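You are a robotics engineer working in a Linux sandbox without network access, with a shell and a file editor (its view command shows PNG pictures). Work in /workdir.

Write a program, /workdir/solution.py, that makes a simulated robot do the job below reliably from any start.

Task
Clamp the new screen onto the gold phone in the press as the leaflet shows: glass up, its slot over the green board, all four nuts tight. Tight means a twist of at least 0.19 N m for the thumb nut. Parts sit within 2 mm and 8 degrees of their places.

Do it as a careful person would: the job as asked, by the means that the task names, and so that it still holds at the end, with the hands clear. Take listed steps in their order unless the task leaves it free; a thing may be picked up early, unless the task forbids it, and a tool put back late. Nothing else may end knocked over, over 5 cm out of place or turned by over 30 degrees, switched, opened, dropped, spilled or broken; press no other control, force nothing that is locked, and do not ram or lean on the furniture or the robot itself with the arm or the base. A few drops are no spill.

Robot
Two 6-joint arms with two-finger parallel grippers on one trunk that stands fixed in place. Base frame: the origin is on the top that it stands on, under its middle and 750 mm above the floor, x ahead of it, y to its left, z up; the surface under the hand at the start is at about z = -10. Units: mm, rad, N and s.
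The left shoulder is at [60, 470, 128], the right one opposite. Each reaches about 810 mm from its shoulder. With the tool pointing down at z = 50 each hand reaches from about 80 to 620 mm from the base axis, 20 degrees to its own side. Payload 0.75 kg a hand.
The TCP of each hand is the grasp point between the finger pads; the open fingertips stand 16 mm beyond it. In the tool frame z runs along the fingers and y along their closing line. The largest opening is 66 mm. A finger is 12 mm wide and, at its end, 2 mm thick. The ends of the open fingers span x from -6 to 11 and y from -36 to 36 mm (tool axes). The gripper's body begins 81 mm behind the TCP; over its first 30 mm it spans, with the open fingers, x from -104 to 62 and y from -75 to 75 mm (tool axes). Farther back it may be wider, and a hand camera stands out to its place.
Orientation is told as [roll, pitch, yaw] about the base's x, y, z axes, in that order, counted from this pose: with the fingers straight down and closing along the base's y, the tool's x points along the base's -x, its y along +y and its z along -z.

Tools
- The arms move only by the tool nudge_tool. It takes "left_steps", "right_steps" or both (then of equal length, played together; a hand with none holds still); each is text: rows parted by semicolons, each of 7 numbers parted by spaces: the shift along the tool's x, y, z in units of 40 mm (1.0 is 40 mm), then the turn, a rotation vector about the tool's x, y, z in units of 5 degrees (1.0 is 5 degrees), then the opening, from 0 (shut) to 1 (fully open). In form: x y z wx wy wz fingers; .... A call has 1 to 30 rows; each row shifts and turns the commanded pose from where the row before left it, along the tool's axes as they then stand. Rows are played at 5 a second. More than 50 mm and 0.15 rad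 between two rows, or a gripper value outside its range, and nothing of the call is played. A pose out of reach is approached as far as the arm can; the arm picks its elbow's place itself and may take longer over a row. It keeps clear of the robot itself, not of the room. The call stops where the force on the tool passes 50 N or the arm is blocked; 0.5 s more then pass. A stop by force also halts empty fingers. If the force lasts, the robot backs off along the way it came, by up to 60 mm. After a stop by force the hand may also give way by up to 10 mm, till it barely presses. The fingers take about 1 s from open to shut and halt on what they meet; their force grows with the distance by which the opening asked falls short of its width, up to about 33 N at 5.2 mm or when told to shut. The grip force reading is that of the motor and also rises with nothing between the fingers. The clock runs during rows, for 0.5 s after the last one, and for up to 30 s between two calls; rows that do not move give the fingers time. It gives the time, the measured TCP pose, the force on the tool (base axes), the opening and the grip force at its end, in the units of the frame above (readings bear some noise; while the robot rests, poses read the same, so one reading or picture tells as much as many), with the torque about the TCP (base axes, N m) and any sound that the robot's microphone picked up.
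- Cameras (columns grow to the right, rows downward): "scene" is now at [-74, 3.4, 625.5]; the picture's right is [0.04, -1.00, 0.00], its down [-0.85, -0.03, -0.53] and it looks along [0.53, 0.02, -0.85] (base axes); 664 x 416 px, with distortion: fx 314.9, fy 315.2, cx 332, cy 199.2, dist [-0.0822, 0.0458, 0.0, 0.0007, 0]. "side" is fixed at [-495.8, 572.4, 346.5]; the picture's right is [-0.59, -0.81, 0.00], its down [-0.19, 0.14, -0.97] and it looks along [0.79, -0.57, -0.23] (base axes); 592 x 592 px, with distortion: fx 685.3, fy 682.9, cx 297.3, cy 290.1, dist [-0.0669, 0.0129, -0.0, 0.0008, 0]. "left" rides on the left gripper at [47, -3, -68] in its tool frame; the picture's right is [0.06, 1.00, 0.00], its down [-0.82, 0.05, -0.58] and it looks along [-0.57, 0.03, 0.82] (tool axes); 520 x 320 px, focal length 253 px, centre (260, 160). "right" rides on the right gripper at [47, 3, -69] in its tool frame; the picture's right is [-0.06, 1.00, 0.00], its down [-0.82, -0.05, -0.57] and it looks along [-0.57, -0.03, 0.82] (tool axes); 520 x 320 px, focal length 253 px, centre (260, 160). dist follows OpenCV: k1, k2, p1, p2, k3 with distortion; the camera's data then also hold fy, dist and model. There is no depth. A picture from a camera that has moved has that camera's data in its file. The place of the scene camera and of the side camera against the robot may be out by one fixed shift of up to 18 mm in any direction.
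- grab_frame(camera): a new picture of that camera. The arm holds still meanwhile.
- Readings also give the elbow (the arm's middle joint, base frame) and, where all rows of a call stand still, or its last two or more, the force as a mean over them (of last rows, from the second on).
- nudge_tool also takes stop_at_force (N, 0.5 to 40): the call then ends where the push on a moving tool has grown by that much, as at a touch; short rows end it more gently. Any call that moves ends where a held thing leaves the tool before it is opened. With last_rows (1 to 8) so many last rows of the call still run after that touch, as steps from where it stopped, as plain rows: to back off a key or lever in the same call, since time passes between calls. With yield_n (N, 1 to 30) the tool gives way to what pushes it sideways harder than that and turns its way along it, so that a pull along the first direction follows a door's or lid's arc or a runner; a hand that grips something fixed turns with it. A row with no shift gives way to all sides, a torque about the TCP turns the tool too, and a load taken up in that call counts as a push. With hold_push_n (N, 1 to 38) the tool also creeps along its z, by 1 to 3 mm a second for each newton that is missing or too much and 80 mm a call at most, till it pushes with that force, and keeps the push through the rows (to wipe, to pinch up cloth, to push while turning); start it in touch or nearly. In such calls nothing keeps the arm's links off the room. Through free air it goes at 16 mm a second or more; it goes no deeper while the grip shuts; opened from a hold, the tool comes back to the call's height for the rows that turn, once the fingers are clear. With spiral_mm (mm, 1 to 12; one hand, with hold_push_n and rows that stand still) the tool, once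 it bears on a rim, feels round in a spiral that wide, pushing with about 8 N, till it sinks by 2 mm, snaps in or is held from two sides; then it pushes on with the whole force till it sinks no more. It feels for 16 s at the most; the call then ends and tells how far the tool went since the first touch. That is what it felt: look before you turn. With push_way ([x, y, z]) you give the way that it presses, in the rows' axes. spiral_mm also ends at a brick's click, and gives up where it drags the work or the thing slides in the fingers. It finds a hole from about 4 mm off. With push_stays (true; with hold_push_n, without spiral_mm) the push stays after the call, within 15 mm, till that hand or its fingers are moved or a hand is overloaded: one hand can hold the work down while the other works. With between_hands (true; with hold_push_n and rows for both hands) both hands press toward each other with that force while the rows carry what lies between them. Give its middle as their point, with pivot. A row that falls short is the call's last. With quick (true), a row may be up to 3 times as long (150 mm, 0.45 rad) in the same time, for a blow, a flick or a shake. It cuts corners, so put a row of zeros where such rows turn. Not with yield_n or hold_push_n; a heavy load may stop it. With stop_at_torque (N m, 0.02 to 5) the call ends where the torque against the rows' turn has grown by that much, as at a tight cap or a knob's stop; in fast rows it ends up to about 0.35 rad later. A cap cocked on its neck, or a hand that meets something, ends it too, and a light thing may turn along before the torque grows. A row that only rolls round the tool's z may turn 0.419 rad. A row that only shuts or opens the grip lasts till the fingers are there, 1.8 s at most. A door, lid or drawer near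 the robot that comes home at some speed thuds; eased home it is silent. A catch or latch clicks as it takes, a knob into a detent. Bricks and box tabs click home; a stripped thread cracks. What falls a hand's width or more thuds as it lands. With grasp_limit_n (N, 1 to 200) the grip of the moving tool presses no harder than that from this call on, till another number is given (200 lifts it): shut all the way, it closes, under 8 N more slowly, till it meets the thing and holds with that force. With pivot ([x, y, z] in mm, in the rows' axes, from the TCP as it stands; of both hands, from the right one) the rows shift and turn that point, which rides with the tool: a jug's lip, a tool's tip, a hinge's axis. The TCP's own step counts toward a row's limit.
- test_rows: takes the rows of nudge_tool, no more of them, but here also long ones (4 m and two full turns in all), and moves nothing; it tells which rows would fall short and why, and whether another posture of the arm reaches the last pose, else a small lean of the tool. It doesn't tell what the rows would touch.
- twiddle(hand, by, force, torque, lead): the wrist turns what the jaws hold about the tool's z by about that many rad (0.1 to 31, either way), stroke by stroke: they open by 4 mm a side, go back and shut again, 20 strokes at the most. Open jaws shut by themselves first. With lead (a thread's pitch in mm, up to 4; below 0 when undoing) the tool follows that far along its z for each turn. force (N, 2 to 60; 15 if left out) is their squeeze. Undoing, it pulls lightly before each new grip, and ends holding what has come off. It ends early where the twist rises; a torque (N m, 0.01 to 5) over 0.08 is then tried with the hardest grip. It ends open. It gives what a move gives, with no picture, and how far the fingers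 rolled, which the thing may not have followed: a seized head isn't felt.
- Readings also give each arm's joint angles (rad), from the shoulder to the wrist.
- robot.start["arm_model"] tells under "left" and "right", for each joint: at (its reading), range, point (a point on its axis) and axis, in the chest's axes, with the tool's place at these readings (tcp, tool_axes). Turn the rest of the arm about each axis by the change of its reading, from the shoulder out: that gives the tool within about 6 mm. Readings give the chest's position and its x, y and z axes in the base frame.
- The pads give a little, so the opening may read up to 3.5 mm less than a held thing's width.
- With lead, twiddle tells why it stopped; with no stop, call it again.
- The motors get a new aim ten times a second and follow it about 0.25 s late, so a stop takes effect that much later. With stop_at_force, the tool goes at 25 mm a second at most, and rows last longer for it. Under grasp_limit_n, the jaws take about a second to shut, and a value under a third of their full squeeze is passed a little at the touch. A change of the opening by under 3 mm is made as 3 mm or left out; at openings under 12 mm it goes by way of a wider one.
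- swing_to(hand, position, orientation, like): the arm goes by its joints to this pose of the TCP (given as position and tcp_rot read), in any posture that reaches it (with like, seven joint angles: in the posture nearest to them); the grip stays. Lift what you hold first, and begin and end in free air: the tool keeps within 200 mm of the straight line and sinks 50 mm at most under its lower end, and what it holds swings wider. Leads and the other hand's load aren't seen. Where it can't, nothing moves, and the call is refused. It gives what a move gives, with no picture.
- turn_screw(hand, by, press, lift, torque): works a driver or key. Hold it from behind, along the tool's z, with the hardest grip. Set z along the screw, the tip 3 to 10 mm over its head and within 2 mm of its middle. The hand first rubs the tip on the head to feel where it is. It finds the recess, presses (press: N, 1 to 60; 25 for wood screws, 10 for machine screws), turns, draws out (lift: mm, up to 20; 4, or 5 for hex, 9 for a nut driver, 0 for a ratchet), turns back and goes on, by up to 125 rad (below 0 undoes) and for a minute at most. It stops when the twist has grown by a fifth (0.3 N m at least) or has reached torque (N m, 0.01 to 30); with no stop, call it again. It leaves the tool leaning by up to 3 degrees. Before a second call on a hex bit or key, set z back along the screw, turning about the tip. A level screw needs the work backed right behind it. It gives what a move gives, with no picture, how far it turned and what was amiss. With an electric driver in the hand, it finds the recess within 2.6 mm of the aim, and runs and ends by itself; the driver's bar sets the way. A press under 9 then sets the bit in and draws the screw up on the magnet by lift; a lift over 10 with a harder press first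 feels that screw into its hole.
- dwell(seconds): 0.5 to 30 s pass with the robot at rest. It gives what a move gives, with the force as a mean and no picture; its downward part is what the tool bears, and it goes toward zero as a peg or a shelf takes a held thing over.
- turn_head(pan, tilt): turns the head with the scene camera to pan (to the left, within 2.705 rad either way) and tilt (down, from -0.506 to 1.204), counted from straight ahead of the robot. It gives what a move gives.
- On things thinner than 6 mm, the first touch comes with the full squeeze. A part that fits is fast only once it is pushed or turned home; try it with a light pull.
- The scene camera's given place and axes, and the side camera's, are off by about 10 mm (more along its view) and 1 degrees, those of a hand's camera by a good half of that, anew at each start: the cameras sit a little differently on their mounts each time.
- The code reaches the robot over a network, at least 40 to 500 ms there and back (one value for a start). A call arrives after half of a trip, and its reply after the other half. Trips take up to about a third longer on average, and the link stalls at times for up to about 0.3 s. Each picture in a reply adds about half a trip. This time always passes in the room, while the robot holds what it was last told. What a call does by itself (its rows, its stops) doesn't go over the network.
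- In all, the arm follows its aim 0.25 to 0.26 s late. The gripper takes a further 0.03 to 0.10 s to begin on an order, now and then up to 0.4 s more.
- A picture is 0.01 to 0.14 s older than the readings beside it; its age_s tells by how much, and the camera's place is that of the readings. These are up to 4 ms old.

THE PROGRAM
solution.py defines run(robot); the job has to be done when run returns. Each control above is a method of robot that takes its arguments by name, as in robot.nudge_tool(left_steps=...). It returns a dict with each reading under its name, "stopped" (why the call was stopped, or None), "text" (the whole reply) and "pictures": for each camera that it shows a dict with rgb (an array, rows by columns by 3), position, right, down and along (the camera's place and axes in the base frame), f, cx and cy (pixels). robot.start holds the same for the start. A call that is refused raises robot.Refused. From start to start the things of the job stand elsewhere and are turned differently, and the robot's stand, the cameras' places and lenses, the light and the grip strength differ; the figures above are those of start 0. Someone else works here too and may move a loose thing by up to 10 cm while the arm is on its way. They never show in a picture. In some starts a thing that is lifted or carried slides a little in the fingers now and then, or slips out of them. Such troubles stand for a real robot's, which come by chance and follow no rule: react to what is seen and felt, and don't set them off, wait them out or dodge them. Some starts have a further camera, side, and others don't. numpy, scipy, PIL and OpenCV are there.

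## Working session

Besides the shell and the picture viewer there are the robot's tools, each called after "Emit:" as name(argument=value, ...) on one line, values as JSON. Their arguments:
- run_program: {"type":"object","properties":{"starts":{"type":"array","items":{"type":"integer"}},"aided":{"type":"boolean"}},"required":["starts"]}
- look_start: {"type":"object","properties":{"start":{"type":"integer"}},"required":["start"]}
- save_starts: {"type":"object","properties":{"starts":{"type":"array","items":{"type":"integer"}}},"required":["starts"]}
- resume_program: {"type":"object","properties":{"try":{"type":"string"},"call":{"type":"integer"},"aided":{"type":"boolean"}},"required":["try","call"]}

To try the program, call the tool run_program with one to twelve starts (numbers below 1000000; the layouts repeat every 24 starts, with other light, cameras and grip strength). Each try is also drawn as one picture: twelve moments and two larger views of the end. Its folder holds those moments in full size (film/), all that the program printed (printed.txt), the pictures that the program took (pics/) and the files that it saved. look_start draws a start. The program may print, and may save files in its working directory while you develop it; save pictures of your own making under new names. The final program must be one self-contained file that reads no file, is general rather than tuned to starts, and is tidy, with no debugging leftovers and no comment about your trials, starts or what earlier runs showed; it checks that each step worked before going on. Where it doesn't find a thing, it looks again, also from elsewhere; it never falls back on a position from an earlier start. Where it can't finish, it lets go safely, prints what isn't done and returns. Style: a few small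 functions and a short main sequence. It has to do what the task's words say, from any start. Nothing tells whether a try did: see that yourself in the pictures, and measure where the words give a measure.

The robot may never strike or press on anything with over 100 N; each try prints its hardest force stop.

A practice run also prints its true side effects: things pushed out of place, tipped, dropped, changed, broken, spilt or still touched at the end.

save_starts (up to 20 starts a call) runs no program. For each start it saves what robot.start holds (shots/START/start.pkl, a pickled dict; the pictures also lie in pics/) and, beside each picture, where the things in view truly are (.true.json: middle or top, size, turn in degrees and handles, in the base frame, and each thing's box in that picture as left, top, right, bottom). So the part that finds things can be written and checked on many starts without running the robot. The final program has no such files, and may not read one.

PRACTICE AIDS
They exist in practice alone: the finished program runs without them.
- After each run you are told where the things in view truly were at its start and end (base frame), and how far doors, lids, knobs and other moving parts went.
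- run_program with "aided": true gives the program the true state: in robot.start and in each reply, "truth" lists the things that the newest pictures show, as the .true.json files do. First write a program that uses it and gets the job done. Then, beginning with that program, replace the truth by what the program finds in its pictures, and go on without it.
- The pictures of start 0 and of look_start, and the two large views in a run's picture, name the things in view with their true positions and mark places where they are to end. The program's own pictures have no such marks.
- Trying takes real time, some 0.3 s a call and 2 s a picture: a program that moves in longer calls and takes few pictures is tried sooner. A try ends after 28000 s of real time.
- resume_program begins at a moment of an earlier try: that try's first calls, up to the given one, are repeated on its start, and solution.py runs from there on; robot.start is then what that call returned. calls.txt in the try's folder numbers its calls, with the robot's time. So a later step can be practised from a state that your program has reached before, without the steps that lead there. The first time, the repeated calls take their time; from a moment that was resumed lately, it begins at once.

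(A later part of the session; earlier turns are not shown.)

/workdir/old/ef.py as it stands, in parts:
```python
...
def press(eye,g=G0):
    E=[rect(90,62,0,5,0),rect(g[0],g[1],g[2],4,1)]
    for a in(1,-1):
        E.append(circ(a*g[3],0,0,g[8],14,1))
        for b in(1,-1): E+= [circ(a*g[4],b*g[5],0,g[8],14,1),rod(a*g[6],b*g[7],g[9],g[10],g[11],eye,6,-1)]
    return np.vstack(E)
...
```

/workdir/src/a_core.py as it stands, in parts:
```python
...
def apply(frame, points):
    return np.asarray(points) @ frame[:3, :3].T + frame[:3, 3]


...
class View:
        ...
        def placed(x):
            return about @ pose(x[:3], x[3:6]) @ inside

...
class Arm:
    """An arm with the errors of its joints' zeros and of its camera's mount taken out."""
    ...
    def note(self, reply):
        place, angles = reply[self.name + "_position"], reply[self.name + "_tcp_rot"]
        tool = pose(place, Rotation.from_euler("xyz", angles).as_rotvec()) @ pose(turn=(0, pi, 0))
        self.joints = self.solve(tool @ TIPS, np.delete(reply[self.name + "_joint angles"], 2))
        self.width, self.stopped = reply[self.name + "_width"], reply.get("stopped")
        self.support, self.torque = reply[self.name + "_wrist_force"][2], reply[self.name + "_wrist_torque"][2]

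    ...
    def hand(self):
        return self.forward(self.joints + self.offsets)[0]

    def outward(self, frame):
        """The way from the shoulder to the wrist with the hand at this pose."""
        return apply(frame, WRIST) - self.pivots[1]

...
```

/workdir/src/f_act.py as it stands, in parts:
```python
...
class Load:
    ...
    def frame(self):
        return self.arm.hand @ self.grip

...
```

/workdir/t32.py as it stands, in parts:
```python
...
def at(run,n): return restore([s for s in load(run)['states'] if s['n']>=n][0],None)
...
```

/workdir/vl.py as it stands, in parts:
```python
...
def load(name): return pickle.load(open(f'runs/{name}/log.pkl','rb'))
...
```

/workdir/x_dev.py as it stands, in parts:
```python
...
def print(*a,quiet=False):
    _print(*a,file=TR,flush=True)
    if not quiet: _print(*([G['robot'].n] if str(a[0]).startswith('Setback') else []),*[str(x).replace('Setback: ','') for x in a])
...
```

```bash
cd /workdir && sed -n 168,275p src/a_core.py; cat ed.py tt t32.py t37.py vm.py; ls; ls runs | tail -30
```

```text
def outline(kind, eye):
    """The edges of a thing that an eye in its frame sees."""
    if kind == "press":
        return np.vstack(press_edges(eye))
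    if kind == "peg":
        return np.vstack(peg_edges(eye))
    if kind == "toppled peg":
        rows = outline("peg", apply(inv(TOPPLED), eye))
        return np.c_[apply(TOPPLED, rows[:, :3]), rows[:, 3:6] @ TOPPLED[:3, :3].T, rows[:, 6:]]
    if kind == "leaflet":
        line = apply(SLOPE, [(150, 216, 0), (0, 216, 0), (0, -216, 0), (150, -216, 0)])
        return edges(line, BLUE - DARK, 70, False)
    if kind == "corner":
        return edges([(-450, 0, 0), (0, 0, 0), (0, 300, 0)], GOLD, 80, False)
    if kind == "shaded washer":
        return edges(silhouette(body("washer"), eye), GOLD, 48)
    top = body(kind)[:, 2].max()
    face = body(kind)[body(kind)[:, 2] == top]
    if kind == "washer":
        found = [edges(face, GOLD - DARK, 48), edges(ring(0, 0, top, 4.3), DARK, 16)]
    elif kind == "nut":
        found = [edges(silhouette(body(kind), eye), DARK + BLUE, 48), edges(ring(0, 0, top, 4.25), DARK, 12)]
    elif kind == "phone":
        found = [edges(oblong(118, 54, top, 6), 0.6 * DARK + BLUE, 60),
                 edges(oblong(67.5, 40.2, top, 1, -11.6), DARK, 32),
                 edges(oblong(22.7, 43.5, top, x=43.2), GREEN, 32)]
    elif kind == "screen":
        found = [edges(face, BLUE - DARK, 60), edges(oblong(92, 51.5, top), DARK, 60),
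                 edges(oblong(2.6, 19, top, 1.2, 53.8), DARK, 14)]
    elif kind == "bar":
        found = [edges(silhouette(body(kind), eye), RED, 70)]
        found += [edges(ring(x, 0, top, 4.1), DARK, 12) for x in (-48, 48)]
    elif kind == "tray":
        found = [edges(face, -DARK, 50)]
        found += [edges(ring(x, y, top, 3.5), DARK, 6) for x in (-42, 0, 42) for y in (-21, 21)]
    else:
        found = [edges(face, BLUE - 0.4 * DARK * (kind == "plate"), 90)]
    return np.vstack(found)


def finger_corners(width, side, up):
    """A finger's section, up from its tip: near outer, near inner, far inner and far outer corner."""
    near, far = -8.25 - 0.2 * up, 1.7 + 0.362 * up
    inner, outer = side * (width / 2 + 0.1 * up), side * (width / 2 + 1.65 + 0.436 * up)
    return np.array([(near, outer, up), (near, inner, up), (far, inner, up), (far, outer, up)])


def finger_edges(width):
    found = []
    for side in (1, -1):
        tip, root = finger_corners(width, side, 0), finger_corners(width, side, 36)
        for line, count in (([root[0], tip[0]], 24), (tip[1:3], 10), ([tip[2], root[2]], 24)):
            found.append(edges(line[::side], DARK, count, False))
    return np.vstack(found)


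# ---------------------------------------------------------------- pictures

EDGE_BIAS = 0.25


class View:
    """A picture with the pose of its camera."""

    def __init__(self, picture, camera):
        self.rgb = cv2.GaussianBlur(np.float32(picture["rgb"]), (0, 0), 0.7) + 12
        self.log = np.log(self.rgb)
        self.camera = camera
        self.focal = np.array([picture["f"], picture.get("fy", picture["f"])])
        self.centre = np.array([picture["cx"], picture["cy"]]) - 0.5
        self.lens = picture.get("dist", (0, 0))
        self.free = np.zeros(self.rgb.shape[:2], np.float32)
        self.free[2:-2, 2:-2] = 1

    @property
    def eye(self):
        return self.camera[:3, 3]

    def pixels(self, points):
        local = apply(inv(self.camera), points)
        flat = local[..., :2] / np.maximum(local[..., 2:], 1)
        square = np.minimum((flat ** 2).sum(-1, keepdims=True), 2)
        return flat * (1 + self.lens[0] * square + self.lens[1] * square ** 2) * self.focal + self.centre

    @staticmethod
    def read(image, pixels):
        """The image's values at these pixels; zero outside it."""
        spots = np.float32(pixels).reshape(-1, 2)
        padded = np.resize(spots, (len(spots) // 512 + 1, 512, 2))
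        values = cv2.remap(image, padded, None, cv2.INTER_LINEAR).reshape(-1, *image.shape[2:])
        return values[:len(spots)].reshape(pixels.shape[:-1] + image.shape[2:])

    def without(self, bodies):
        """This view, with what lies behind these convex bodies left out of all fits."""
        view = copy(self)
        view.free = self.free.copy()
        for points in bodies:
            hull = cv2.convexHull(np.int32(np.clip(self.pixels(points), -9999, 9999)))
            cv2.fillConvexPoly(view.free, hull, 0)
            cv2.polylines(view.free, [hull], True, 0, 7)
        return view

    def edge_gaps(self, spots, normals, colours, reach):
        """How far along each normal an edge lies, which spots are in view and which have an edge."""
        steps = np.arange(-reach - 1, reach + 1.1, 0.5)
        strip = self.read(self.rgb, spots[:, None] + steps[:, None] * normals[:, None])
def sub(p,a,b):
    p=__import__('glob').glob('/workdir/src/'+p+'*')[0] if len(p)==1 else p
    s=open(p).read(); assert s.count(a)==1,(p,a,s.count(a)); open(p,'w').write(s.replace(a,b))
def between(p,a,b,new):
    p=__import__('glob').glob('/workdir/src/'+p+'*')[0] if len(p)==1 else p
    s=open(p).read(); i=s.index(a); j=s.index(b,i+1) if b else len(s); open(p,'w').write(s[:i]+new+s[j:])
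#!/bin/bash
# ./tt RUN a b : trace lines of calls a..b
awk -v a=$2 -v b=$3 '{n=$1+0; if ($1=="!!") n=$3+0; if ($1=="TROUBLE"||$1=="slid?") n=$2+0; if (n>0) c=n; if (c>=a && c<=b) print}' /workdir/runs/$1/trace.txt | sed 's/  */ /g' | cut -c1-140
from vl import *
src=open('x_dev.py').read(); exec(src[src.index('def restore'):src.index('STATES=[]')])
def at(run,n): return restore([s for s in load(run)['states'] if s['n']>=n][0],None)
if __name__=='__main__':
    b=at('029_start8',530); t=b.loose('plate')[0]; print(t.frame[:3,3],np.degrees(bearing(t.frame[:,0])),t.quality,b.leaflet.frame[:3,3],np.degrees(bearing(b.leaflet.frame[:,0])))
    S=b.solids(without=t)
    for p in (0,-.3,-.6,.3):
        for h in grasps(t,p,0):
            g=gaps(apply(h,hand_cloud(66)),S); print(p,g.argmin(),g.min().round(1),norm(b.arms[0].outward(h)).round(),b.arms[0].reaches(h))
    print([(t.kind,t.frame[:2,3].round(),round(t.quality,2)) for t in b.loose()])
# python t37.py RUN kind x,y a-b: what the detector makes of a place
from t32 import *
def probe(r,kind,p,n0,n1):
    D=load(r); b=restore([s for s in D['states'] if s['n']<=max(n0,54)][-1],None); p=np.array([*p,b.table+8])
    for l in D['log']:
        if n0<=l['n']<=n1:
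            v=recview(l)
            if v.read(v.free,v.pixels(p[None]))[0]>.9 and norm(v.eye-p)<450:
                S=seeds(v,kind,b.floor,2); ns=(norm(S[:,:2]-p[:2],axis=1)<14).sum(); o=[]
                for g in likely_poses(v,kind,b.scale,b.floor,2,8):
                    if norm(g[:2,3]-p[:2])<16:
                        t=Thing(kind,b.scale,g); s=t.refit(v,2); o.append('%.2f*%.2f %s %d'%(s,contrast(v,t.shape,t.frame),(t.frame[:3,3]-(0,0,b.table)).round(),np.degrees(bearing(t.frame[:,0]))))
                print(r[9:],l['n'],'seeds',ns,len(S),*o)
if __name__=='__main__':
  for a in sys.argv[1:]:
    r,k,p,ns=a.split(':'); probe(r,k.replace('_',' '),list(map(float,p.split(','))),*map(int,ns.split('-')))
# python vm.py cols k RUN:n,n RUN:n,n : views of several logs
from vl import *
out=[]
for a in sys.argv[3:]:
    r,ns=a.split(':'); D=load(r); sel=[]
    for x in ns.split(','): sel+=list(range(int(x.split('-')[0]),int(x.split('-')[-1])+1))
    out+=[show(l,D['scale'],float(sys.argv[2])) for l in D['log'] if l['n'] in sel]
mont(out,'v/a.png',int(sys.argv[1]),rot=False)
aims.pkl
dev
ed.py
mk
mont.py
old
p1.py
pics
plot.py
rooms.pkl
runs
shots
solution.py
src
src_ctx4
src_ctx6
start0
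t17.pkl
t17.py
t18.py
t19.py
t20.pkl
t20.py
t21.py
t22.py
t23.py
t24.py
t25.py
t26.py
t27.py
t28.py
t29.py
t30.py
t31.py
t32.py
t33.py
t34.py
t35.py
t36.py
t37.py
t_load.py
tr.py
tt
tx.py
v
vl.py
vm.py
x_aim.py
x_cal.py
x_dev.py
x_jos.py
x_rel.py
x_step.py
x_tr.py
x_tw.py
zoom.py
029_start4
029_start6
029_start7
029_start8
029_start9
030_start1
031_start1
032_start1
033_start1
034_start1
034_start10
034_start11
034_start6
034_start8
034_start9
035_start1
036_start1
037_start2
038_start0
038_start13
038_start14
038_start15
038_start16
038_start17
038_start19
038_start2
038_start20
038_start21
038_start23
038_start3
```

```bash
cd /workdir && cat vl.py; grep -H "PEGS\|does not lie on its seat" runs/038*/trace.txt runs/029*/trace.txt | sed 's/runs.//;s/.trace.txt//' | cut -c1-100; sed -n 1,80p x_rel.py
```

```text
# python vl.py RUN_START n0 n1 [cols] [k]: views of a log with their fits
from t_load import *
import sys
def load(name): return pickle.load(open(f'runs/{name}/log.pkl','rb'))
def recview(l):
    l=dict(l,pic=dict(l['pic'],rgb=cv2.imdecode(l['pic']['rgb'],1))); return mkview(l)
def show(l,scale,k=1):
    v=recview(l); o=draw(v,[(scaled(kind,scale),F,(0,255,0) if q else (0,0,255)) for kind,F,q in l['fits']],k)
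    o=cv2.rotate(o,cv2.ROTATE_180); cv2.putText(o,'%d %s %s'%(l['n'],l['by'],' '.join('%s%.2f'%(f[0][:3],f[2] or 0) for f in l['fits'])),(3,14),0,.5,(0,255,255),1); return o
if __name__=='__main__':
    D=load(sys.argv[1]); a=sys.argv[2:]
    sel=[int(x) for x in a[0].split(',')] if ',' in a[0] or '-' not in a[0] else range(int(a[0].split('-')[0]),int(a[0].split('-')[1])+1)
    k=float(a[2]) if len(a)>2 else 1
    mont([show(l,D['scale'],k) for l in D['log'] if l['n'] in sel],'v/a.png',int(a[1]) if len(a)>1 else 3,rot=False)
038_start14:Setback: the peg does not lie on its seat.
038_start14:  PEGS 281 4 -> 3
038_start16:  PEGS 358 7 -> 6
038_start17:  PEGS 272 4 -> 3
038_start19:Setback: the peg does not lie on its seat.
038_start19:  PEGS 270 1 -> 2
038_start19:  PEGS 301 2 -> 1
038_start19:Setback: the peg does not lie on its seat.
038_start19:  PEGS 386 1 -> 2
038_start19:  PEGS 433 2 -> 1
038_start19:  PEGS 481 1 -> 2
038_start19:Setback: the peg does not lie on its seat.
038_start19:  PEGS 639 3 -> 2
038_start19:  PEGS 686 2 -> 3
038_start19:Setback: the peg does not lie on its seat.
038_start19:  PEGS 731 3 -> 1
038_start19:  PEGS 779 1 -> 2
038_start19:  PEGS 792 2 -> 1
038_start21:Setback: the nut does not lie on its seat.
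038_start23:Setback: the washer does not lie on its seat.
029_start1:Looking again: the peg does not lie on its seat.
029_start10:Looking again: the peg does not lie on its seat.
029_start10:Looking again: the peg does not lie on its seat.
029_start11:Looking again: the peg does not lie on its seat.
029_start11:Looking again: the peg does not lie on its seat.
029_start11:Looking again: the peg does not lie on its seat.
029_start4:Looking again: the nut does not lie on its seat.
029_start6:Looking again: the peg does not lie on its seat.
029_start8:Looking again: the peg does not lie on its seat.
def pegs_true(robot,b):
    robot.grab_frame(camera='scene'); T=G['truth']; P=[t for t in T if 'press base' in t['name']][0]
    F=level(P['centre'],np.radians(P['yaw'])); n=0
    for t in T:
        if 'peg' in t['name'] and t['tilt']<15:
            p=apply(inv(F),t['centre'])[:2]; n+=min(norm(p-np.array(h)*b.scale) for h in HOLES)<4
    return n,sum('peg' in t['name'] for t in T)
def run(robot):
    G['robot']=robot=Proxy(robot); G['bench']=b=Bench(robot); rng=np.random.default_rng(int(abs(robot.start['right_position'][0])*10)); R=[]
    SWEEP['left']=SWEEP['left'][4:]; SWEEP['right']=[SWEEP['right'][i] for i in (0,3,4,7,8,9)]
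    b.survey(); t0=time.time()
    try:
      while time.time()-t0<1200:
        b.seen=[t for t in b.seen if t.kind!='toppled peg' and t.quality>.8]
        if not b.loose('peg'): break
        try: install(b)
        except Trouble as e: print('inst',e); let_go(b); continue
        arm=b.active; seat=b.fitted[-1][1]; rel=inv(b.press.frame)@G['relhand']@G['relgrip']; grip=G['relgrip']
        n0=pegs_true(robot,b); thing=Thing('peg',b.scale,b.press.frame@seat)
        target=lambda:b.press.frame@seat@inv(grip)
        arm.opening=opening_for(thing); arm.move(raised(target(),25)); aim(arm,target(),(0,0,0),1.5)
        while time.time()-t0<1200:
            tr=int(rng.integers(5))
            arm.push(raised(target(),-1)); aim(arm,target(),(0,0,0),1.2)
            arm.grip(0,grasp_limit_n=6 if tr==2 else 200); g=inv(arm.hand)@b.press.frame@seat; g[1,3]=0; g[:3,:3]=grip[:3,:3]
            T=lambda:b.press.frame@seat@inv(g)
            arm.move(raised(arm.hand,14)); v=arm.look(); b.see_press(v.without([apply(arm.hand@g,thing.body)]))
            off=np.r_[rng.normal(0,.5,2),0]; aim(arm,pose(off)@T(),g[:3,3],1.)
            depth=9*b.scale; ok=lower(arm,T()[2,3]+depth-1.2)
            if ok: ok=lower(arm,T()[2,3]+(5 if tr==3 else 2))
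            if ok and tr==4: lower(arm,T()[2,3]-1.5)
            e=(inv(b.press.frame@level(seat[:3,3]))@arm.hand@g)[:3,3]; F=arm.support
            k=0
            while not ok and k<5:
                k+=1; arm.move(raised(T(),14)); aim(arm,T(),g[:3,3],.7); ok=lower(arm,T()[2,3]+depth-1.2) and lower(arm,T()[2,3]+(5 if tr==3 else 2))
                e=(inv(b.press.frame@level(seat[:3,3]))@arm.hand@g)[:3,3]
            arm.ease()
            if tr==1: arm.grip(0,grasp_limit_n=3)
            arm.grip(opening_for(thing)); n1=pegs_true(robot,b)
            R.append((tr,k,*e,F,n0[0]-n1[0],n0[1]-n1[1],robot.n)); print(R[-1],quiet=True)
            if n1[0]<n0[0] and n1[1]==n0[1] or not b.seated(arm.look(),'peg',seat): 
                if not b.seated(arm.look(),'peg',seat): R[-1]=R[-1][:6]+(9,)+R[-1][7:]; break
            n0=n1
        arm.move(raised(arm.hand,70))
    except Exception: print(traceback.format_exc()[-500:])
    R=np.array(R); np.save('R.npy',R)
    print([(tr,int((R[:,0]==tr).sum()),int(((R[:,0]==tr)&(R[:,6]>0)).sum())) for tr in range(5)])
    pickle.dump(dict(log=LOG,calls=CALLS,scale=b.scale),open('log.pkl','wb'))
wrap(globals(),'release',None,lambda b:G.update(relhand=b.load.arm.hand,relgrip=b.load.grip))
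```

```bash
cd /workdir && ./tt 038_start14 255 280; echo; ./tt 038_start17 185 275 | grep -v "carry\|pick" | head -90; echo; ./tt 038_start21 760 776
```

```text
 255 load 0.90 [ 8.1 -0.3 -14.2] pitch -34.0
 255 refit press 0.91 [ 0.3 0.1 0.4 -0. 0.1 -0.1] z-0.5
 257 trim [1.1 1.1] moved [1.9 1.2]
 259 trim [-0.4 -0.1] moved [0. 0.]
 260 lower z25.7 [-0.3 -0.3 2.8 -0.1 -0.1 -0.4] F [ 0. -1.9 3.3]
 261 lower z23.7 [-0.9 -0.3 2.8 -0.2 -0.2 -0. ] F [-1.8 7.8 2.4]
 262 lower z17.5 [ 0.1 -0.3 2.2 0.1 -0.1 -0.2] F [-0.3 -2. 4.7]
 263 load 0.90 [ 8.1 -0.4 -14.5] pitch -33.5
 265 grip 10.9 4.3
 266 grip 23.0 0.1
 267 move z82.0 [ 1.3 0.9 1.9 0.3 -0.3 0.2] F [ 0.1 -1.2 -4.7]
 268 grip 66.1 0.1
 269 refit press 0.96 [-0.8 0.5 -0.2 -0. -0.1 -0.3] z-0.7
 269 refit peg 0.00 [0. 0. 0. 0. 0. 0.] z4.2
 271 move z129.4 [-2. 0.8 2.2 -0.1 -0.3 -0.5] F [ 3.3 -10.9 -0.2]
 272 refit press 0.81 [-0.3 -0.3 0.4 -0. -0. -0.1] z-0.3
 272 refit peg 0.00 [0. 0. 0. 0. 0. 0.] z4.6
 273 move z129.4 [ 2.4 0.1 1. -0.3 0. 0.4] F [-1.1 9.6 -2.1]
 274 refit press 0.88 [ 0. -0.2 0. 0. -0. -0.1] z-0.3
 274 refit peg 0.00 [0. 0. 0. 0. 0. 0.] z4.6
 275 move z129.4 [-0.2 -1.8 0.9 -0.1 0. -0.3] F [-2. 4.5 0.5]
 276 refit press 0.89 [-0. 0. 0.1 -0. 0.1 0. ] z-0.1
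 276 refit peg 0.00 [0. 0. 0. 0. 0. 0.] z4.8
 TROUBLE 276 confirm
Setback: the peg does not lie on its seat.
 277 grip 66.1 0.1
 278 move z130.3 [ 0. 0. 0. -0. -0. -0.] F [-3.4 7. 0. ]
 279 move z190.0 [-4.2 0. 0.5 -1.3 0.3 0.1] F [ 1.8 -0.5 -4.5]
 280 move z199.9 [ 1. -1.6 -3.2 -1.1 0.1 -0.2] F [-4.6 -7.3 -3.9]

 189 peg [188. -14.] q0.89 right (0, 0) cost 1.5 
 190 move z190.0 [-3.2 1.6 -3. -1.6 0.1 0.1] F [ 4.5 -1.2 1.6]
 191 move z100.0 [ 3.7 -3.9 -8.3 -1.1 -0.3 -0.2] F [ -2.8 -10. -1.6]
 193 move z68.1 [ 0.9 -0.5 -1.6 -0.6 -0. -0.3] F [1.3 1.3 2.1]
 194 move z43.1 [-0.1 1. -0.1 0.1 -0.2 -0.1] F [1.6 0.8 3.3]
 195 refit peg 1.00 [ 0.4 -0.4 -0.5 0. -0.1 1.7] z-1.5
 197 trim [ 0.7 -1.4] moved [-0.3 -1. ]
 199 refit peg 0.92 [ 0.4 -0.1 0.1 0.2 -0.1 1.5] z-1.4
 200 grip 11.2 30.5
 201 move z41.4 [ 0.2 -0.2 1.7 -0.2 -0.1 0.1] F [ 0. 0.2 -6.1]
 202 load 0.83 0.85 0.77 [ -1.3 -0.2 -18.8] pitch -0.1
 203 move z109.3 [-2.8 0.2 1.8 0.4 0.2 -0.2] F [ 4.8 10.4 -1.2]
 204 load 0.69 0.85 0.92 [ -0.9 -0.7 -17.7] pitch -1.7
 204 refit press 0.95 [ 0.1 0.5 0.5 -0. -0.1 -0.1] z0.2
 205 move z77.0 [ 0.2 0.1 -1.9 -0.1 0.1 -0.3] F [0.3 0.4 3.7]
 206 move z36.7 [ 0.4 -1.9 1.1 -0.2 -0. -0. ] F [1.6 1. 3.3]
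 207 load 0.85 0.77 0.85 [ -1.5 -0.6 -16.8] pitch -2.4
 207 refit press 0.79 [ 0.6 -0.4 0. -0.1 -0. -0. ] z0.2
 209 trim [0.4 1.6] moved [1.1 1.6]
 210 lower z28.2 [ 0.4 1. 1.6 0.1 -0.2 0. ] F [0.9 0.8 1.9]
 211 lower z19.2 [-0.1 -0.3 3.4 0. 0.1 -0.1] F [ 0.6 2.6 11.9]
 212 load 0.92 [ -1.5 -0.6 -16.3] pitch -3.1
 214 grip 12.2 5.1
 215 grip 24.0 0.0
 216 move z82.0 [-1.2 0.7 -0.5 0.2 0. 0.2] F [ 1.6 0.2 -5.4]
 217 grip 65.6 0.0
 218 refit press 0.91 [-0.4 0.3 -0. -0. -0. 0. ] z0.2
 218 refit peg 0.98 [-0.2 -0.4 -0.2 0.1 -0. -1.5] z5.4
 218 CONFIRM peg [-0.4 0.1 -0.2]
step 3 peg call 218 t 365
 231 peg [ 90. 131.] q0.87 left (0, 0) cost 2.0 
 232 move z190.0 [-1.6 0.8 1.2 1.3 -0.2 -0.1] F [5.6 3.3 1.6]
 233 move z100.0 [ 5.2 2.1 -5.2 1.1 -0.7 -0.1] F [-0.9 6.7 -1. ]
 235 move z66.6 [-0.6 -1.1 -1.4 -0. -0. -0.1] F [1.1 0.2 3.2]
 236 move z41.6 [ 1.2 -0.2 1.3 -0. 0. -0.1] F [-1.2 -0.5 4.2]
 237 refit peg 0.96 [ 0.2 -0. 0.8 -0.1 0.1 -0.4] z-1.8
 239 refit peg 0.94 [-0. -0.1 0.5 -0.2 0. 0.4] z-1.3
 240 grip 11.2 30.0
 241 move z39.3 [-0.4 0.2 -1.5 0.2 0.1 -0.1] F [-0.3 -0.4 -5.9]
 242 load 0.69 0.85 1.00 [ -3. 0.5 -14. ] pitch -1.1
 243 move z104.5 [-1.4 1.2 0.3 0.1 0.3 0.1] F [-7.6 12.6 -3.4]
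 244 load 1.00 [ -3.2 0.4 -13. ] pitch -2.1
 244 refit press 0.92 [-0.3 0.9 -0.2 0. 0. 0.1] z0.1
 245 move z77.0 [-0.4 -0.9 -4.1 -0.1 0.2 -0. ] F [-0.5 0.9 3.1]
 246 move z31.7 [-1.2 0.9 0.4 -0. 0.2 0.1] F [-0.7 -0.4 2.2]
 247 load 0.83 0.92 0.82 [ -3.2 0.5 -12.7] pitch -2.5
 247 refit press 0.90 [ 0.1 -0.3 -0.2 -0. 0. -0.1] z-0.2
 249 trim [ 1.2 -0.5] moved [1.6 1.6]
 251 trim [-0.2 -1.1] moved [ 0.3 -1.9]
 252 lower z23.4 [-0.2 -0.9 2.9 -0.3 0. 0. ] F [ 0.5 -0.4 3.4]
 253 lower z21.4 [-0.5 -0.4 2.4 -0.2 0.2 0. ] F [-2.2 3.1 3. ]
 254 lower z14.4 [ 0.1 -0.3 5. -0. 0. -0. ] F [-1. 2. 5.2]
 255 lower z12.4 [ 0.1 -0.3 6.9 -0. 0. -0. ] F [ 0.2 -1.1 8.6]
 256 load 1.00 [ -3.1 0.5 -12.7] pitch -2.7
 258 grip 12.2 3.2
 259 grip 24.3 0.0
 260 move z82.0 [ 1.9 -3.8 3.9 -0.2 -0.2 0.1] F [ 0.8 -0.6 -5.1]
 261 grip 65.6 0.2
 262 refit press 0.84 [-0.3 -0.2 0.2 0. 0. 0.1] z0.0
 262 refit peg 0.98 [-0.3 0.2 -0.1 -0.1 -0.1 -0.5] z5.1
 262 CONFIRM peg [ 0.2 0.3 -0.1]
step 4 peg call 262 t 420
 262 peg [395. -9.] q0.84 right (0, 0) cost 3.4 
 263 move z190.0 [-4.1 4. -2.3 -1.5 -0.6 -0.3] F [ 5.8 -2. 2.7]
 264 move z100.0 [ 3.7 0.6 -13. -1.4 0.2 0.1] F [6.6 7.4 1.9]
 266 move z68.7 [-1.6 -3.9 1.1 0. 0.2 -0.1] F [12.4 17.1 1.2]
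 267 move z43.7 [ 0.7 -0.3 -1.3 -0.5 0.1 -0.3] F [-5. -7. 0.2]
 268 refit peg 0.00 [ 0. 0. 0. -0. -0. -0.] z-0.4
Setback: the peg is not under the hand.
 269 grip 35.8 0.1
 270 move z100.0 [ 0.8 1.7 1.6 0.4 -0.2 0.1] F [ -7.9 -11.2 -2.7]
 271 move z200.0 [-1.2 -3.5 3.6 0.2 -0.5 -0. ] F [3.6 5.1 0.1]
 272 refit press 0.98 [-0.7 -0.2 -0.2 -0. -0.1 0.1] z-0.1
 272 refit peg 0.00 [0. 0. 0. 0. 0. 0.] z5.1
 272 refit peg 1.00 [ 0.2 0.1 -0. 0. -0. 0.1] z5.1
 272 refit peg 0.94 [-0.4 -0.5 -0. 0. -0. -0. ] z5.1
 272 refit peg 0.00 [0. 0. 0. 0. 0. 0.] z5.2
 272 refit peg 0.00 [0. 0. 0. 0. 0. 0.] z5.2
 272 refit peg 1.00 [-0.4 0.4 -0. -0. -0. -0.1] z5.2
 PEGS 272 4 -> 3
step 3 peg call 272 t 439
 273 grip 65.6 0.1
 274 move z210.0 [ 2.3 2.2 -5.9 1.3 0.4 -0. ] F [-7.9 -0.4 -3.3]

 760 move z100.0 [ 3.6 2.7 -13.5 1.9 0.4 0.5] F [-4.7 15.7 -2.1]
 761 load 0.92 [-4.1 0.4 -0.1] pitch 6.6
 761 refit press 0.00 [ 0. 0. 0. 0. 0. -0.] z0.2
 762 move z92.4 [ 0.9 0.1 -2.2 0.1 0. 0. ] F [ 5.7 -14.4 0.1]
 763 move z78.4 [-0.6 -0.6 1.4 -0.2 -0. 0. ] F [ 3.2 -7. 2.4]
 764 load 0.86 [-4.1 0.4 -0.1] pitch 6.6
 764 refit press 0.00 [ 0. 0. 0. 0. 0. -0.] z0.2
 766 trim [0.3 1.1] moved [-0.4 1.2]
 767 lower z70.7 [ 0.3 0.5 0.6 -0. -0.1 -0. ] F [ 1.7 -4.4 2.9]
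 768 lower z67.7 [-0.6 1. 1.4 0.1 -0. -0.1] F [ 1.3 -4.1 5.7]
 770 grip 25.6 4.7
 771 grip 38.4 0.0
 772 move z82.0 [ 0.3 0.2 3.3 -0. -0.1 -0. ] F [ 0.5 -3. -4. ]
 773 grip 66.0 0.0
 774 refit press 0.74 [-0.8 0.1 0.2 0. -0. -0.4] z0.5
 774 refit nut 0.85 [ 0.6 -0.9 0.2 0.1 -0. -0.2] z68.0
 774 CONFIRM nut [-0.9 -0.6 0.2]
step 18 nut call 774 t 1260
```

```bash
cd /workdir && cp -r src src_ctx7 && for f in runs/029*/trace.txt runs/038*/trace.txt; do awk -v f=$f '/^step/{s=$2" "$3} /left the tool|not in the hand/{print substr(f,6,11), s, "|", prev, "|", $0} {prev=$1" "$2" "$3} END{}' $f; done | sed 's/  */ /g' | cut -c1-150; grep -h "^end" runs/029*/trace.txt runs/038*/trace.txt | awk '{printf "%s ", $3}'; echo; ./tt 038_start20 925 950 | cut -c1-120
```

```text
029_start12 7 screen | TROUBLE 372 look | Looking again: the screen is not in the hand.
029_start2/ 8 pad | TROUBLE 355 look | Looking again: the pad is not in the hand.
029_start2/ 8 pad | TROUBLE 413 look | Looking again: the pad is not in the hand.
029_start2/ 8 pad | TROUBLE 469 look | Looking again: the pad is not in the hand.
029_start2/ 8 pad | TROUBLE 533 look | Looking again: the pad is not in the hand.
029_start2/ 8 pad | TROUBLE 585 look | Looking again: the pad is not in the hand.
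029_start2/ 8 pad | TROUBLE 649 look | Looking again: the pad is not in the hand.
029_start2/ 8 pad | TROUBLE 711 look | Not done, since the pad is not in the hand. Parts left to fit: pad, plate, bar, washer, nut. The nuts are not a
029_start3/ 8 pad | TROUBLE 414 look | Looking again: the pad is not in the hand.
029_start3/ 8 pad | TROUBLE 480 look | Looking again: the pad is not in the hand.
029_start3/ 8 pad | TROUBLE 545 look | Looking again: the pad is not in the hand.
029_start3/ 8 pad | TROUBLE 606 look | Looking again: the pad is not in the hand.
029_start4/ 20 nuts | 985 turn 0.63 | !! stopped 986 nudge_tool stopped in row 3 (right hand): the held thing left the tool; the commanded pose is now
029_start4/ 20 nuts | 1033 turn 0.66 | !! stopped 1034 nudge_tool stopped in row 3 (right hand): the held thing left the tool; the commanded pose is n
029_start4/ 20 nuts | 1059 turn 0.51 | !! stopped 1060 nudge_tool stopped in row 2 (right hand): the held thing left the tool; the commanded pose is n
029_start4/ 20 nuts | 1109 turn 0.45 | !! stopped 1110 nudge_tool stopped in row 3 (right hand): the held thing left the tool; the commanded pose is n
029_start4/ 20 nuts | 1135 turn 0.15 | !! stopped 1136 nudge_tool stopped in row 3 (right hand): the held thing left the tool; the commanded pose is n
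029_start8/ 6 phone | 419 grip 55.0 | !! stopped 420 nudge_tool stopped in row 5 (right hand): the held thing left the tool; the commanded pose is now
029_start8/ 6 phone | TROUBLE 420 move | Looking again: the right arm was stopped: stopped in row 5 (right hand): the held thing left the tool; the co
038_start0/ 20 nuts | 902 reach_round z63.2 | !! stopped 904 row 17 (left hand): the held thing left the tool; the commanded pose is now the
038_start16 7 screen | 344 load 0.94 | !! stopped 345 row 25 (right hand): the held thing left the tool; the commanded pose is now th
038_start16 7 screen | TROUBLE 345 move | Setback: the right arm was stopped: stopped in row 25 (right hand): the held thing left the tool; the comman
038_start2/ 7 screen | 443 grip 53.6 | !! stopped 444 row 5 (right hand): the held thing left the tool; the commanded pose is now the
038_start2/ 7 screen | TROUBLE 444 move | Setback: the right arm was stopped: stopped in row 5 (right hand): the held thing left the tool; the command
038_start20 8 pad | TROUBLE 495 look | Setback: the pad is not in the hand.
038_start23 11 bar | 770 load 0.88 | !! stopped 771 row 5 (right hand): the held thing left the tool; the commanded pose is now the
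038_start23 11 bar | TROUBLE 771 move | Setback: the right arm was stopped: stopped in row 5 (right hand): the held thing left the tool; the commanded
8 5 3 2 7 8 20 20 3 1 9 20 20 20 3 20 6 5 1 7 20 19 15 5 
 925 lower z63.8 [ 0.2 -0.2 0.7 -0. 0.1 -0. ] F [ 0. -2. 6.4]
 926 lower z61.4 [-0.1 -0. 3.1 -0.1 -0. 0.1] F [ 1.5 -3.1 9.7]
 928 grip 23.4 5.5
 929 grip 36.3 0.1
 930 move z82.0 [ 0.2 -0.3 0.4 0.2 -0.1 0.1] F [-1.2 0.1 -5. ]
 931 grip 65.9 0.2
 932 refit press 1.00 [-0.1 0.2 0. -0. -0. 0.1] z0.2
 932 refit nut 0.83 [ 0.5 -0.3 1.7 0. 0. -1. ] z63.5
 932 CONFIRM nut [ 0.2 -0.5 1.7]
step 20 nuts call 932 t 1644
 TROUBLE 932 hold_down
Setback: there is no room to hold the press.
 933 grip 65.9 0.0
 934 move z100.0 [-0.1 0.4 -0.2 0.1 0.1 0. ] F [ 0.6 -0.8 -4.7]
 935 move z200.2 [-0.8 -1.3 1. -0.8 -0.3 -0. ] F [ 1.2 -3.6 -2.5]
 936 refit press 0.00 [0. 0. 0. 0. 0. 0.] z0.2
 937 move z200.2 [ 1.5 1. -2.2 0.3 0.1 0.1] F [-1.2 12.1 -3.5]
 938 refit press 0.00 [0. 0. 0. 0. 0. 0.] z0.2
 939 move z200.2 [-1.5 -1. 1.7 -0.3 0.5 0. ] F [-3.1 6.1 -2. ]
 940 refit press 0.83 [-0.8 1.9 0. 0. -0. -0.1] z0.2
 941 move z190.0 [-2.4 0.6 0.2 -1. 0. 0. ] F [ 5.9 -2.5 3. ]
 942 move z100.0 [ 4.3 -1.8 -10.7 -1.4 0.5 -0.3] F [-8.1 -9.4 0.1]
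 943 move z47.6 [-0.9 -0.5 -4.6 -0.4 0.4 -0.1] F [1.1 1.1 3.7]
 944 hold_down z12.6 [-0.2 -0. -0.4 -0.1 -0. 0. ] F [-2.8 -2.9 2.9]
 TROUBLE 945 hold_down
Setback: the hand does not bear on the press.
 946 move z72.8 [ -1.4 0.4 -16.2 0.3 -0.3 0.4] F [-1. -1.5 -3.2]
 947 move z190.0 [-3.1 -0.3 -2.2 1.4 0. -0.1] F [5.5 3.1 1.9]
 948 move z200.2 [ 4. 1.7 -5.5 1.1 -0.3 0.1] F [-4.1 10.2 -4.8]
 949 refit press 0.00 [ 0. 0. 0. 0. 0. -0.] z0.2
 950 move z200.2 [-0.1 -1.7 -1.6 0.2 0.2 0.1] F [-1.8 4.6 -1.9]
```

```bash
cd /workdir && cat tx.py; python tx.py 038_start20 944-946 | cut -c1-400; ./tt 038_start20 950 1100 | grep -v "refit press 0.00\|move z2\|move z19" | cut -c1-100 | head -50
```

```text
import pickle,sys
D=pickle.load(open(f'runs/{sys.argv[1]}/log.pkl','rb'))
a,b=map(int,sys.argv[2].split('-'))
for n,k,ar,o in D['calls']:
    if a<=n<=b and k!='grab_frame':
        print(n,k,{x:(y if len(str(y))<400 else str(y)[:400]) for x,y in ar.items()}); print('   ',o['text'][:int(sys.argv[3]) if len(sys.argv)>3 else 900].replace('\n',' | '))
944 nudge_tool {'right_steps': '-0.02802 -0.00461 -0.02643 -0.01285 -0.02091 0.01689 0.00000; -0.16725 -0.25583 0.23222 -0.02249 -0.03955 -0.03546 0.00000; -0.19187 -0.26310 0.20884 -0.03179 -0.05840 -0.01947 0.00000; 0.00000 -0.00000 -0.00000 -0.00000 -0.00000 -0.00000 0.00000; 0.00000 -0.00000 -0.00000 -0.00000 -0.00000 -0.00000 0.00000; 0.00000 -0.00000 -0.00000 -0.00000 -0.00000 -0.00000 0.000
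    clock: 1656.9 | left_position: [300.7, 402.8, 199.3] | left_tcp_rot: [-0.004, -0.02, 0.086] | left_wrist_force: [5.3, -2.3, 2.2] | left_mean force: [5.25, -2.37, 2.7] | left_wrist_torque: [0.12, 0.08, -0.06] | left_width: 65.9 | left_grasp_force: 0.0 | left_joint angles: [0.276, -0.368, 0.0, 2.04, -0.003, 1.45, 0.361] | left_elbow: [10.0, 484.1, 429.1] | right_position: [339.1, 59.9, 26.4] | r
945 nudge_tool {'right_steps': '0.00000 -0.00000 -0.00000 -0.00000 -0.00000 -0.00000 0.00000; 0.00000 -0.00000 -0.00000 -0.00000 -0.00000 -0.00000 0.00000; 0.00000 -0.00000 -0.00000 -0.00000 -0.00000 -0.00000 0.00000; 0.00000 -0.00000 -0.00000 -0.00000 -0.00000 -0.00000 0.00000; 0.00000 -0.00000 -0.00000 -0.00000 -0.00000 -0.00000 0.00000; 0.00000 -0.00000 -0.00000 -0.00000 -0.00000 -0.00000 0.000
    clock: 1659.3 | left_position: [300.7, 402.8, 199.3] | left_tcp_rot: [-0.004, -0.02, 0.086] | left_wrist_force: [5.9, -2.6, 2.1] | left_mean force: [4.95, -2.19, 2.66] | left_wrist_torque: [0.08, 0.1, -0.02] | left_width: 65.9 | left_grasp_force: 0.1 | left_joint angles: [0.276, -0.368, 0.0, 2.04, -0.003, 1.45, 0.361] | left_elbow: [10.0, 484.1, 429.1] | right_position: [339.2, 59.5, 16.9] | r
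946 nudge_tool {'right_steps': '0.04557 0.29653 -0.07991 -0.34163 0.07001 -0.37586 0.00000; 0.21362 0.36790 -0.31430 0.00030 0.03104 -0.01497 0.00000; 0.28948 0.49453 -0.42204 0.00262 0.04442 -0.02316 0.00000; 0.21629 0.36686 -0.31290 0.00379 0.03452 -0.01940 0.00000; 0.00000 0.00000 0.00000 0.00000 -0.00000 0.00000 0.00000; 0.00000 0.00000 0.00000 0.00000 -0.00000 0.00000 0.00000; 0.00000 0.00000
    clock: 1661.5 | left_position: [300.7, 402.8, 199.3] | left_tcp_rot: [-0.004, -0.02, 0.086] | left_wrist_force: [5.3, -1.9, 2.7] | left_mean force: [5.09, -2.63, 2.59] | left_wrist_torque: [0.1, 0.09, -0.02] | left_width: 65.9 | left_grasp_force: 0.0 | left_joint angles: [0.276, -0.368, 0.0, 2.04, -0.003, 1.45, 0.361] | left_elbow: [10.0, 484.1, 429.1] | right_position: [336.4, 59.5, 71.2] | r
 TROUBLE 953 find_press
Setback: the press was not found again.
 954 grip 65.9 0.0
 TROUBLE 961 find_press
Setback: the press was not found again.
 962 grip 65.9 0.1
 TROUBLE 969 find_press
Setback: the press was not found again.
 970 grip 65.9 0.0
 TROUBLE 977 find_press
Setback: the press was not found again.
 978 grip 65.9 0.2
 TROUBLE 985 find_press
Setback: the press was not found again.
 986 grip 65.9 0.0
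 TROUBLE 993 find_press
Setback: the press was not found again.
 TROUBLE 993 persist
Not done, since a step failed again and again. Parts left to fit: none. The nuts are not all tight.
 994 grip 65.9 0.0
end: fitted 20 call 996 t 1781 cpu 181 
```

```bash
cd /workdir && cat > t38.py <<'E'
from t32 import *
D=load('038_start20'); b=at('038_start20',932)
for n,k,ar,o in D['calls']:
    if n in(943,944,945): 
        a=b.arms[0]; a.note(o); print(n,o['right_wrist_force'],o.get('right_mean force'),apply(inv(b.press.frame),a.hand[:3,3]),(inv(b.press.frame)@a.hand)[:3,2],b.scale*np.array([90,62,14]), o['text'][-260:] if n==945 else '')
print([ (n,k) for n,k,_,_ in D['calls'] if 930<n<944])
Arm.allowed=lambda *a:True
nuts = sorted((thing for thing in b.placed() if thing.kind == "nut"), key=lambda nut: nut.frame[1, 3])
for n in nuts: print(n.frame[:3,3],[norm(a.outward(n.frame)).round() for a in b.arms])
print([norm(a.outward(b.press.frame)).round() for a in b.arms])
E
python t38.py; python vm.py 3 1 038_start20:936,940,949
```

```text
943 [1.1, 1.1, 3.7] [1.57, 1.12, 3.25] [124.54 -42.66  42.79] [-0.17 -0.73  0.66] [83.9  57.8  13.05] 
944 [-2.8, -2.9, 2.9] [-1.51, -0.5, 3.1] [125.4  -42.73  11.98] [-0.17 -0.73  0.66] [83.9  57.8  13.05] 
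945 [-12.1, -18.3, 14.5] [-8.28, -12.39, 10.7] [124.67 -42.59   2.61] [-0.16 -0.74  0.65] [83.9  57.8  13.05] .237, 1.091, 1.014, 0.239]
right_elbow: [238.1, -275.0, 282.9]
right joints allow a turn about the tool's z of: [2.793, -3.142]
chest position: [0.1, -0.1, 128.1]
chest axes: [[1.0, 0.0, 0.0001], [0.0, 1.0, 0.0], [-0.0001, 0.0, 1.0]]
head pan, tilt: [0.0, 1.0]
[(931, 'nudge_tool'), (932, 'grab_frame'), (933, 'nudge_tool'), (934, 'nudge_tool'), (935, 'nudge_tool'), (936, 'grab_frame'), (937, 'nudge_tool'), (938, 'grab_frame'), (939, 'nudge_tool'), (940, 'grab_frame'), (941, 'nudge_tool'), (942, 'nudge_tool'), (943, 'nudge_tool')]
[207.35 -35.89  53.8 ] [np.float64(480.0), np.float64(546.0)]
[249.48   3.67  53.8 ] [np.float64(530.0), np.float64(523.0)]
[146.09  29.34  53.8 ] [np.float64(526.0), np.float64(471.0)]
[188.23  68.91  53.8 ] [np.float64(572.0), np.float64(444.0)]
[np.float64(512.0), np.float64(481.0)]
```

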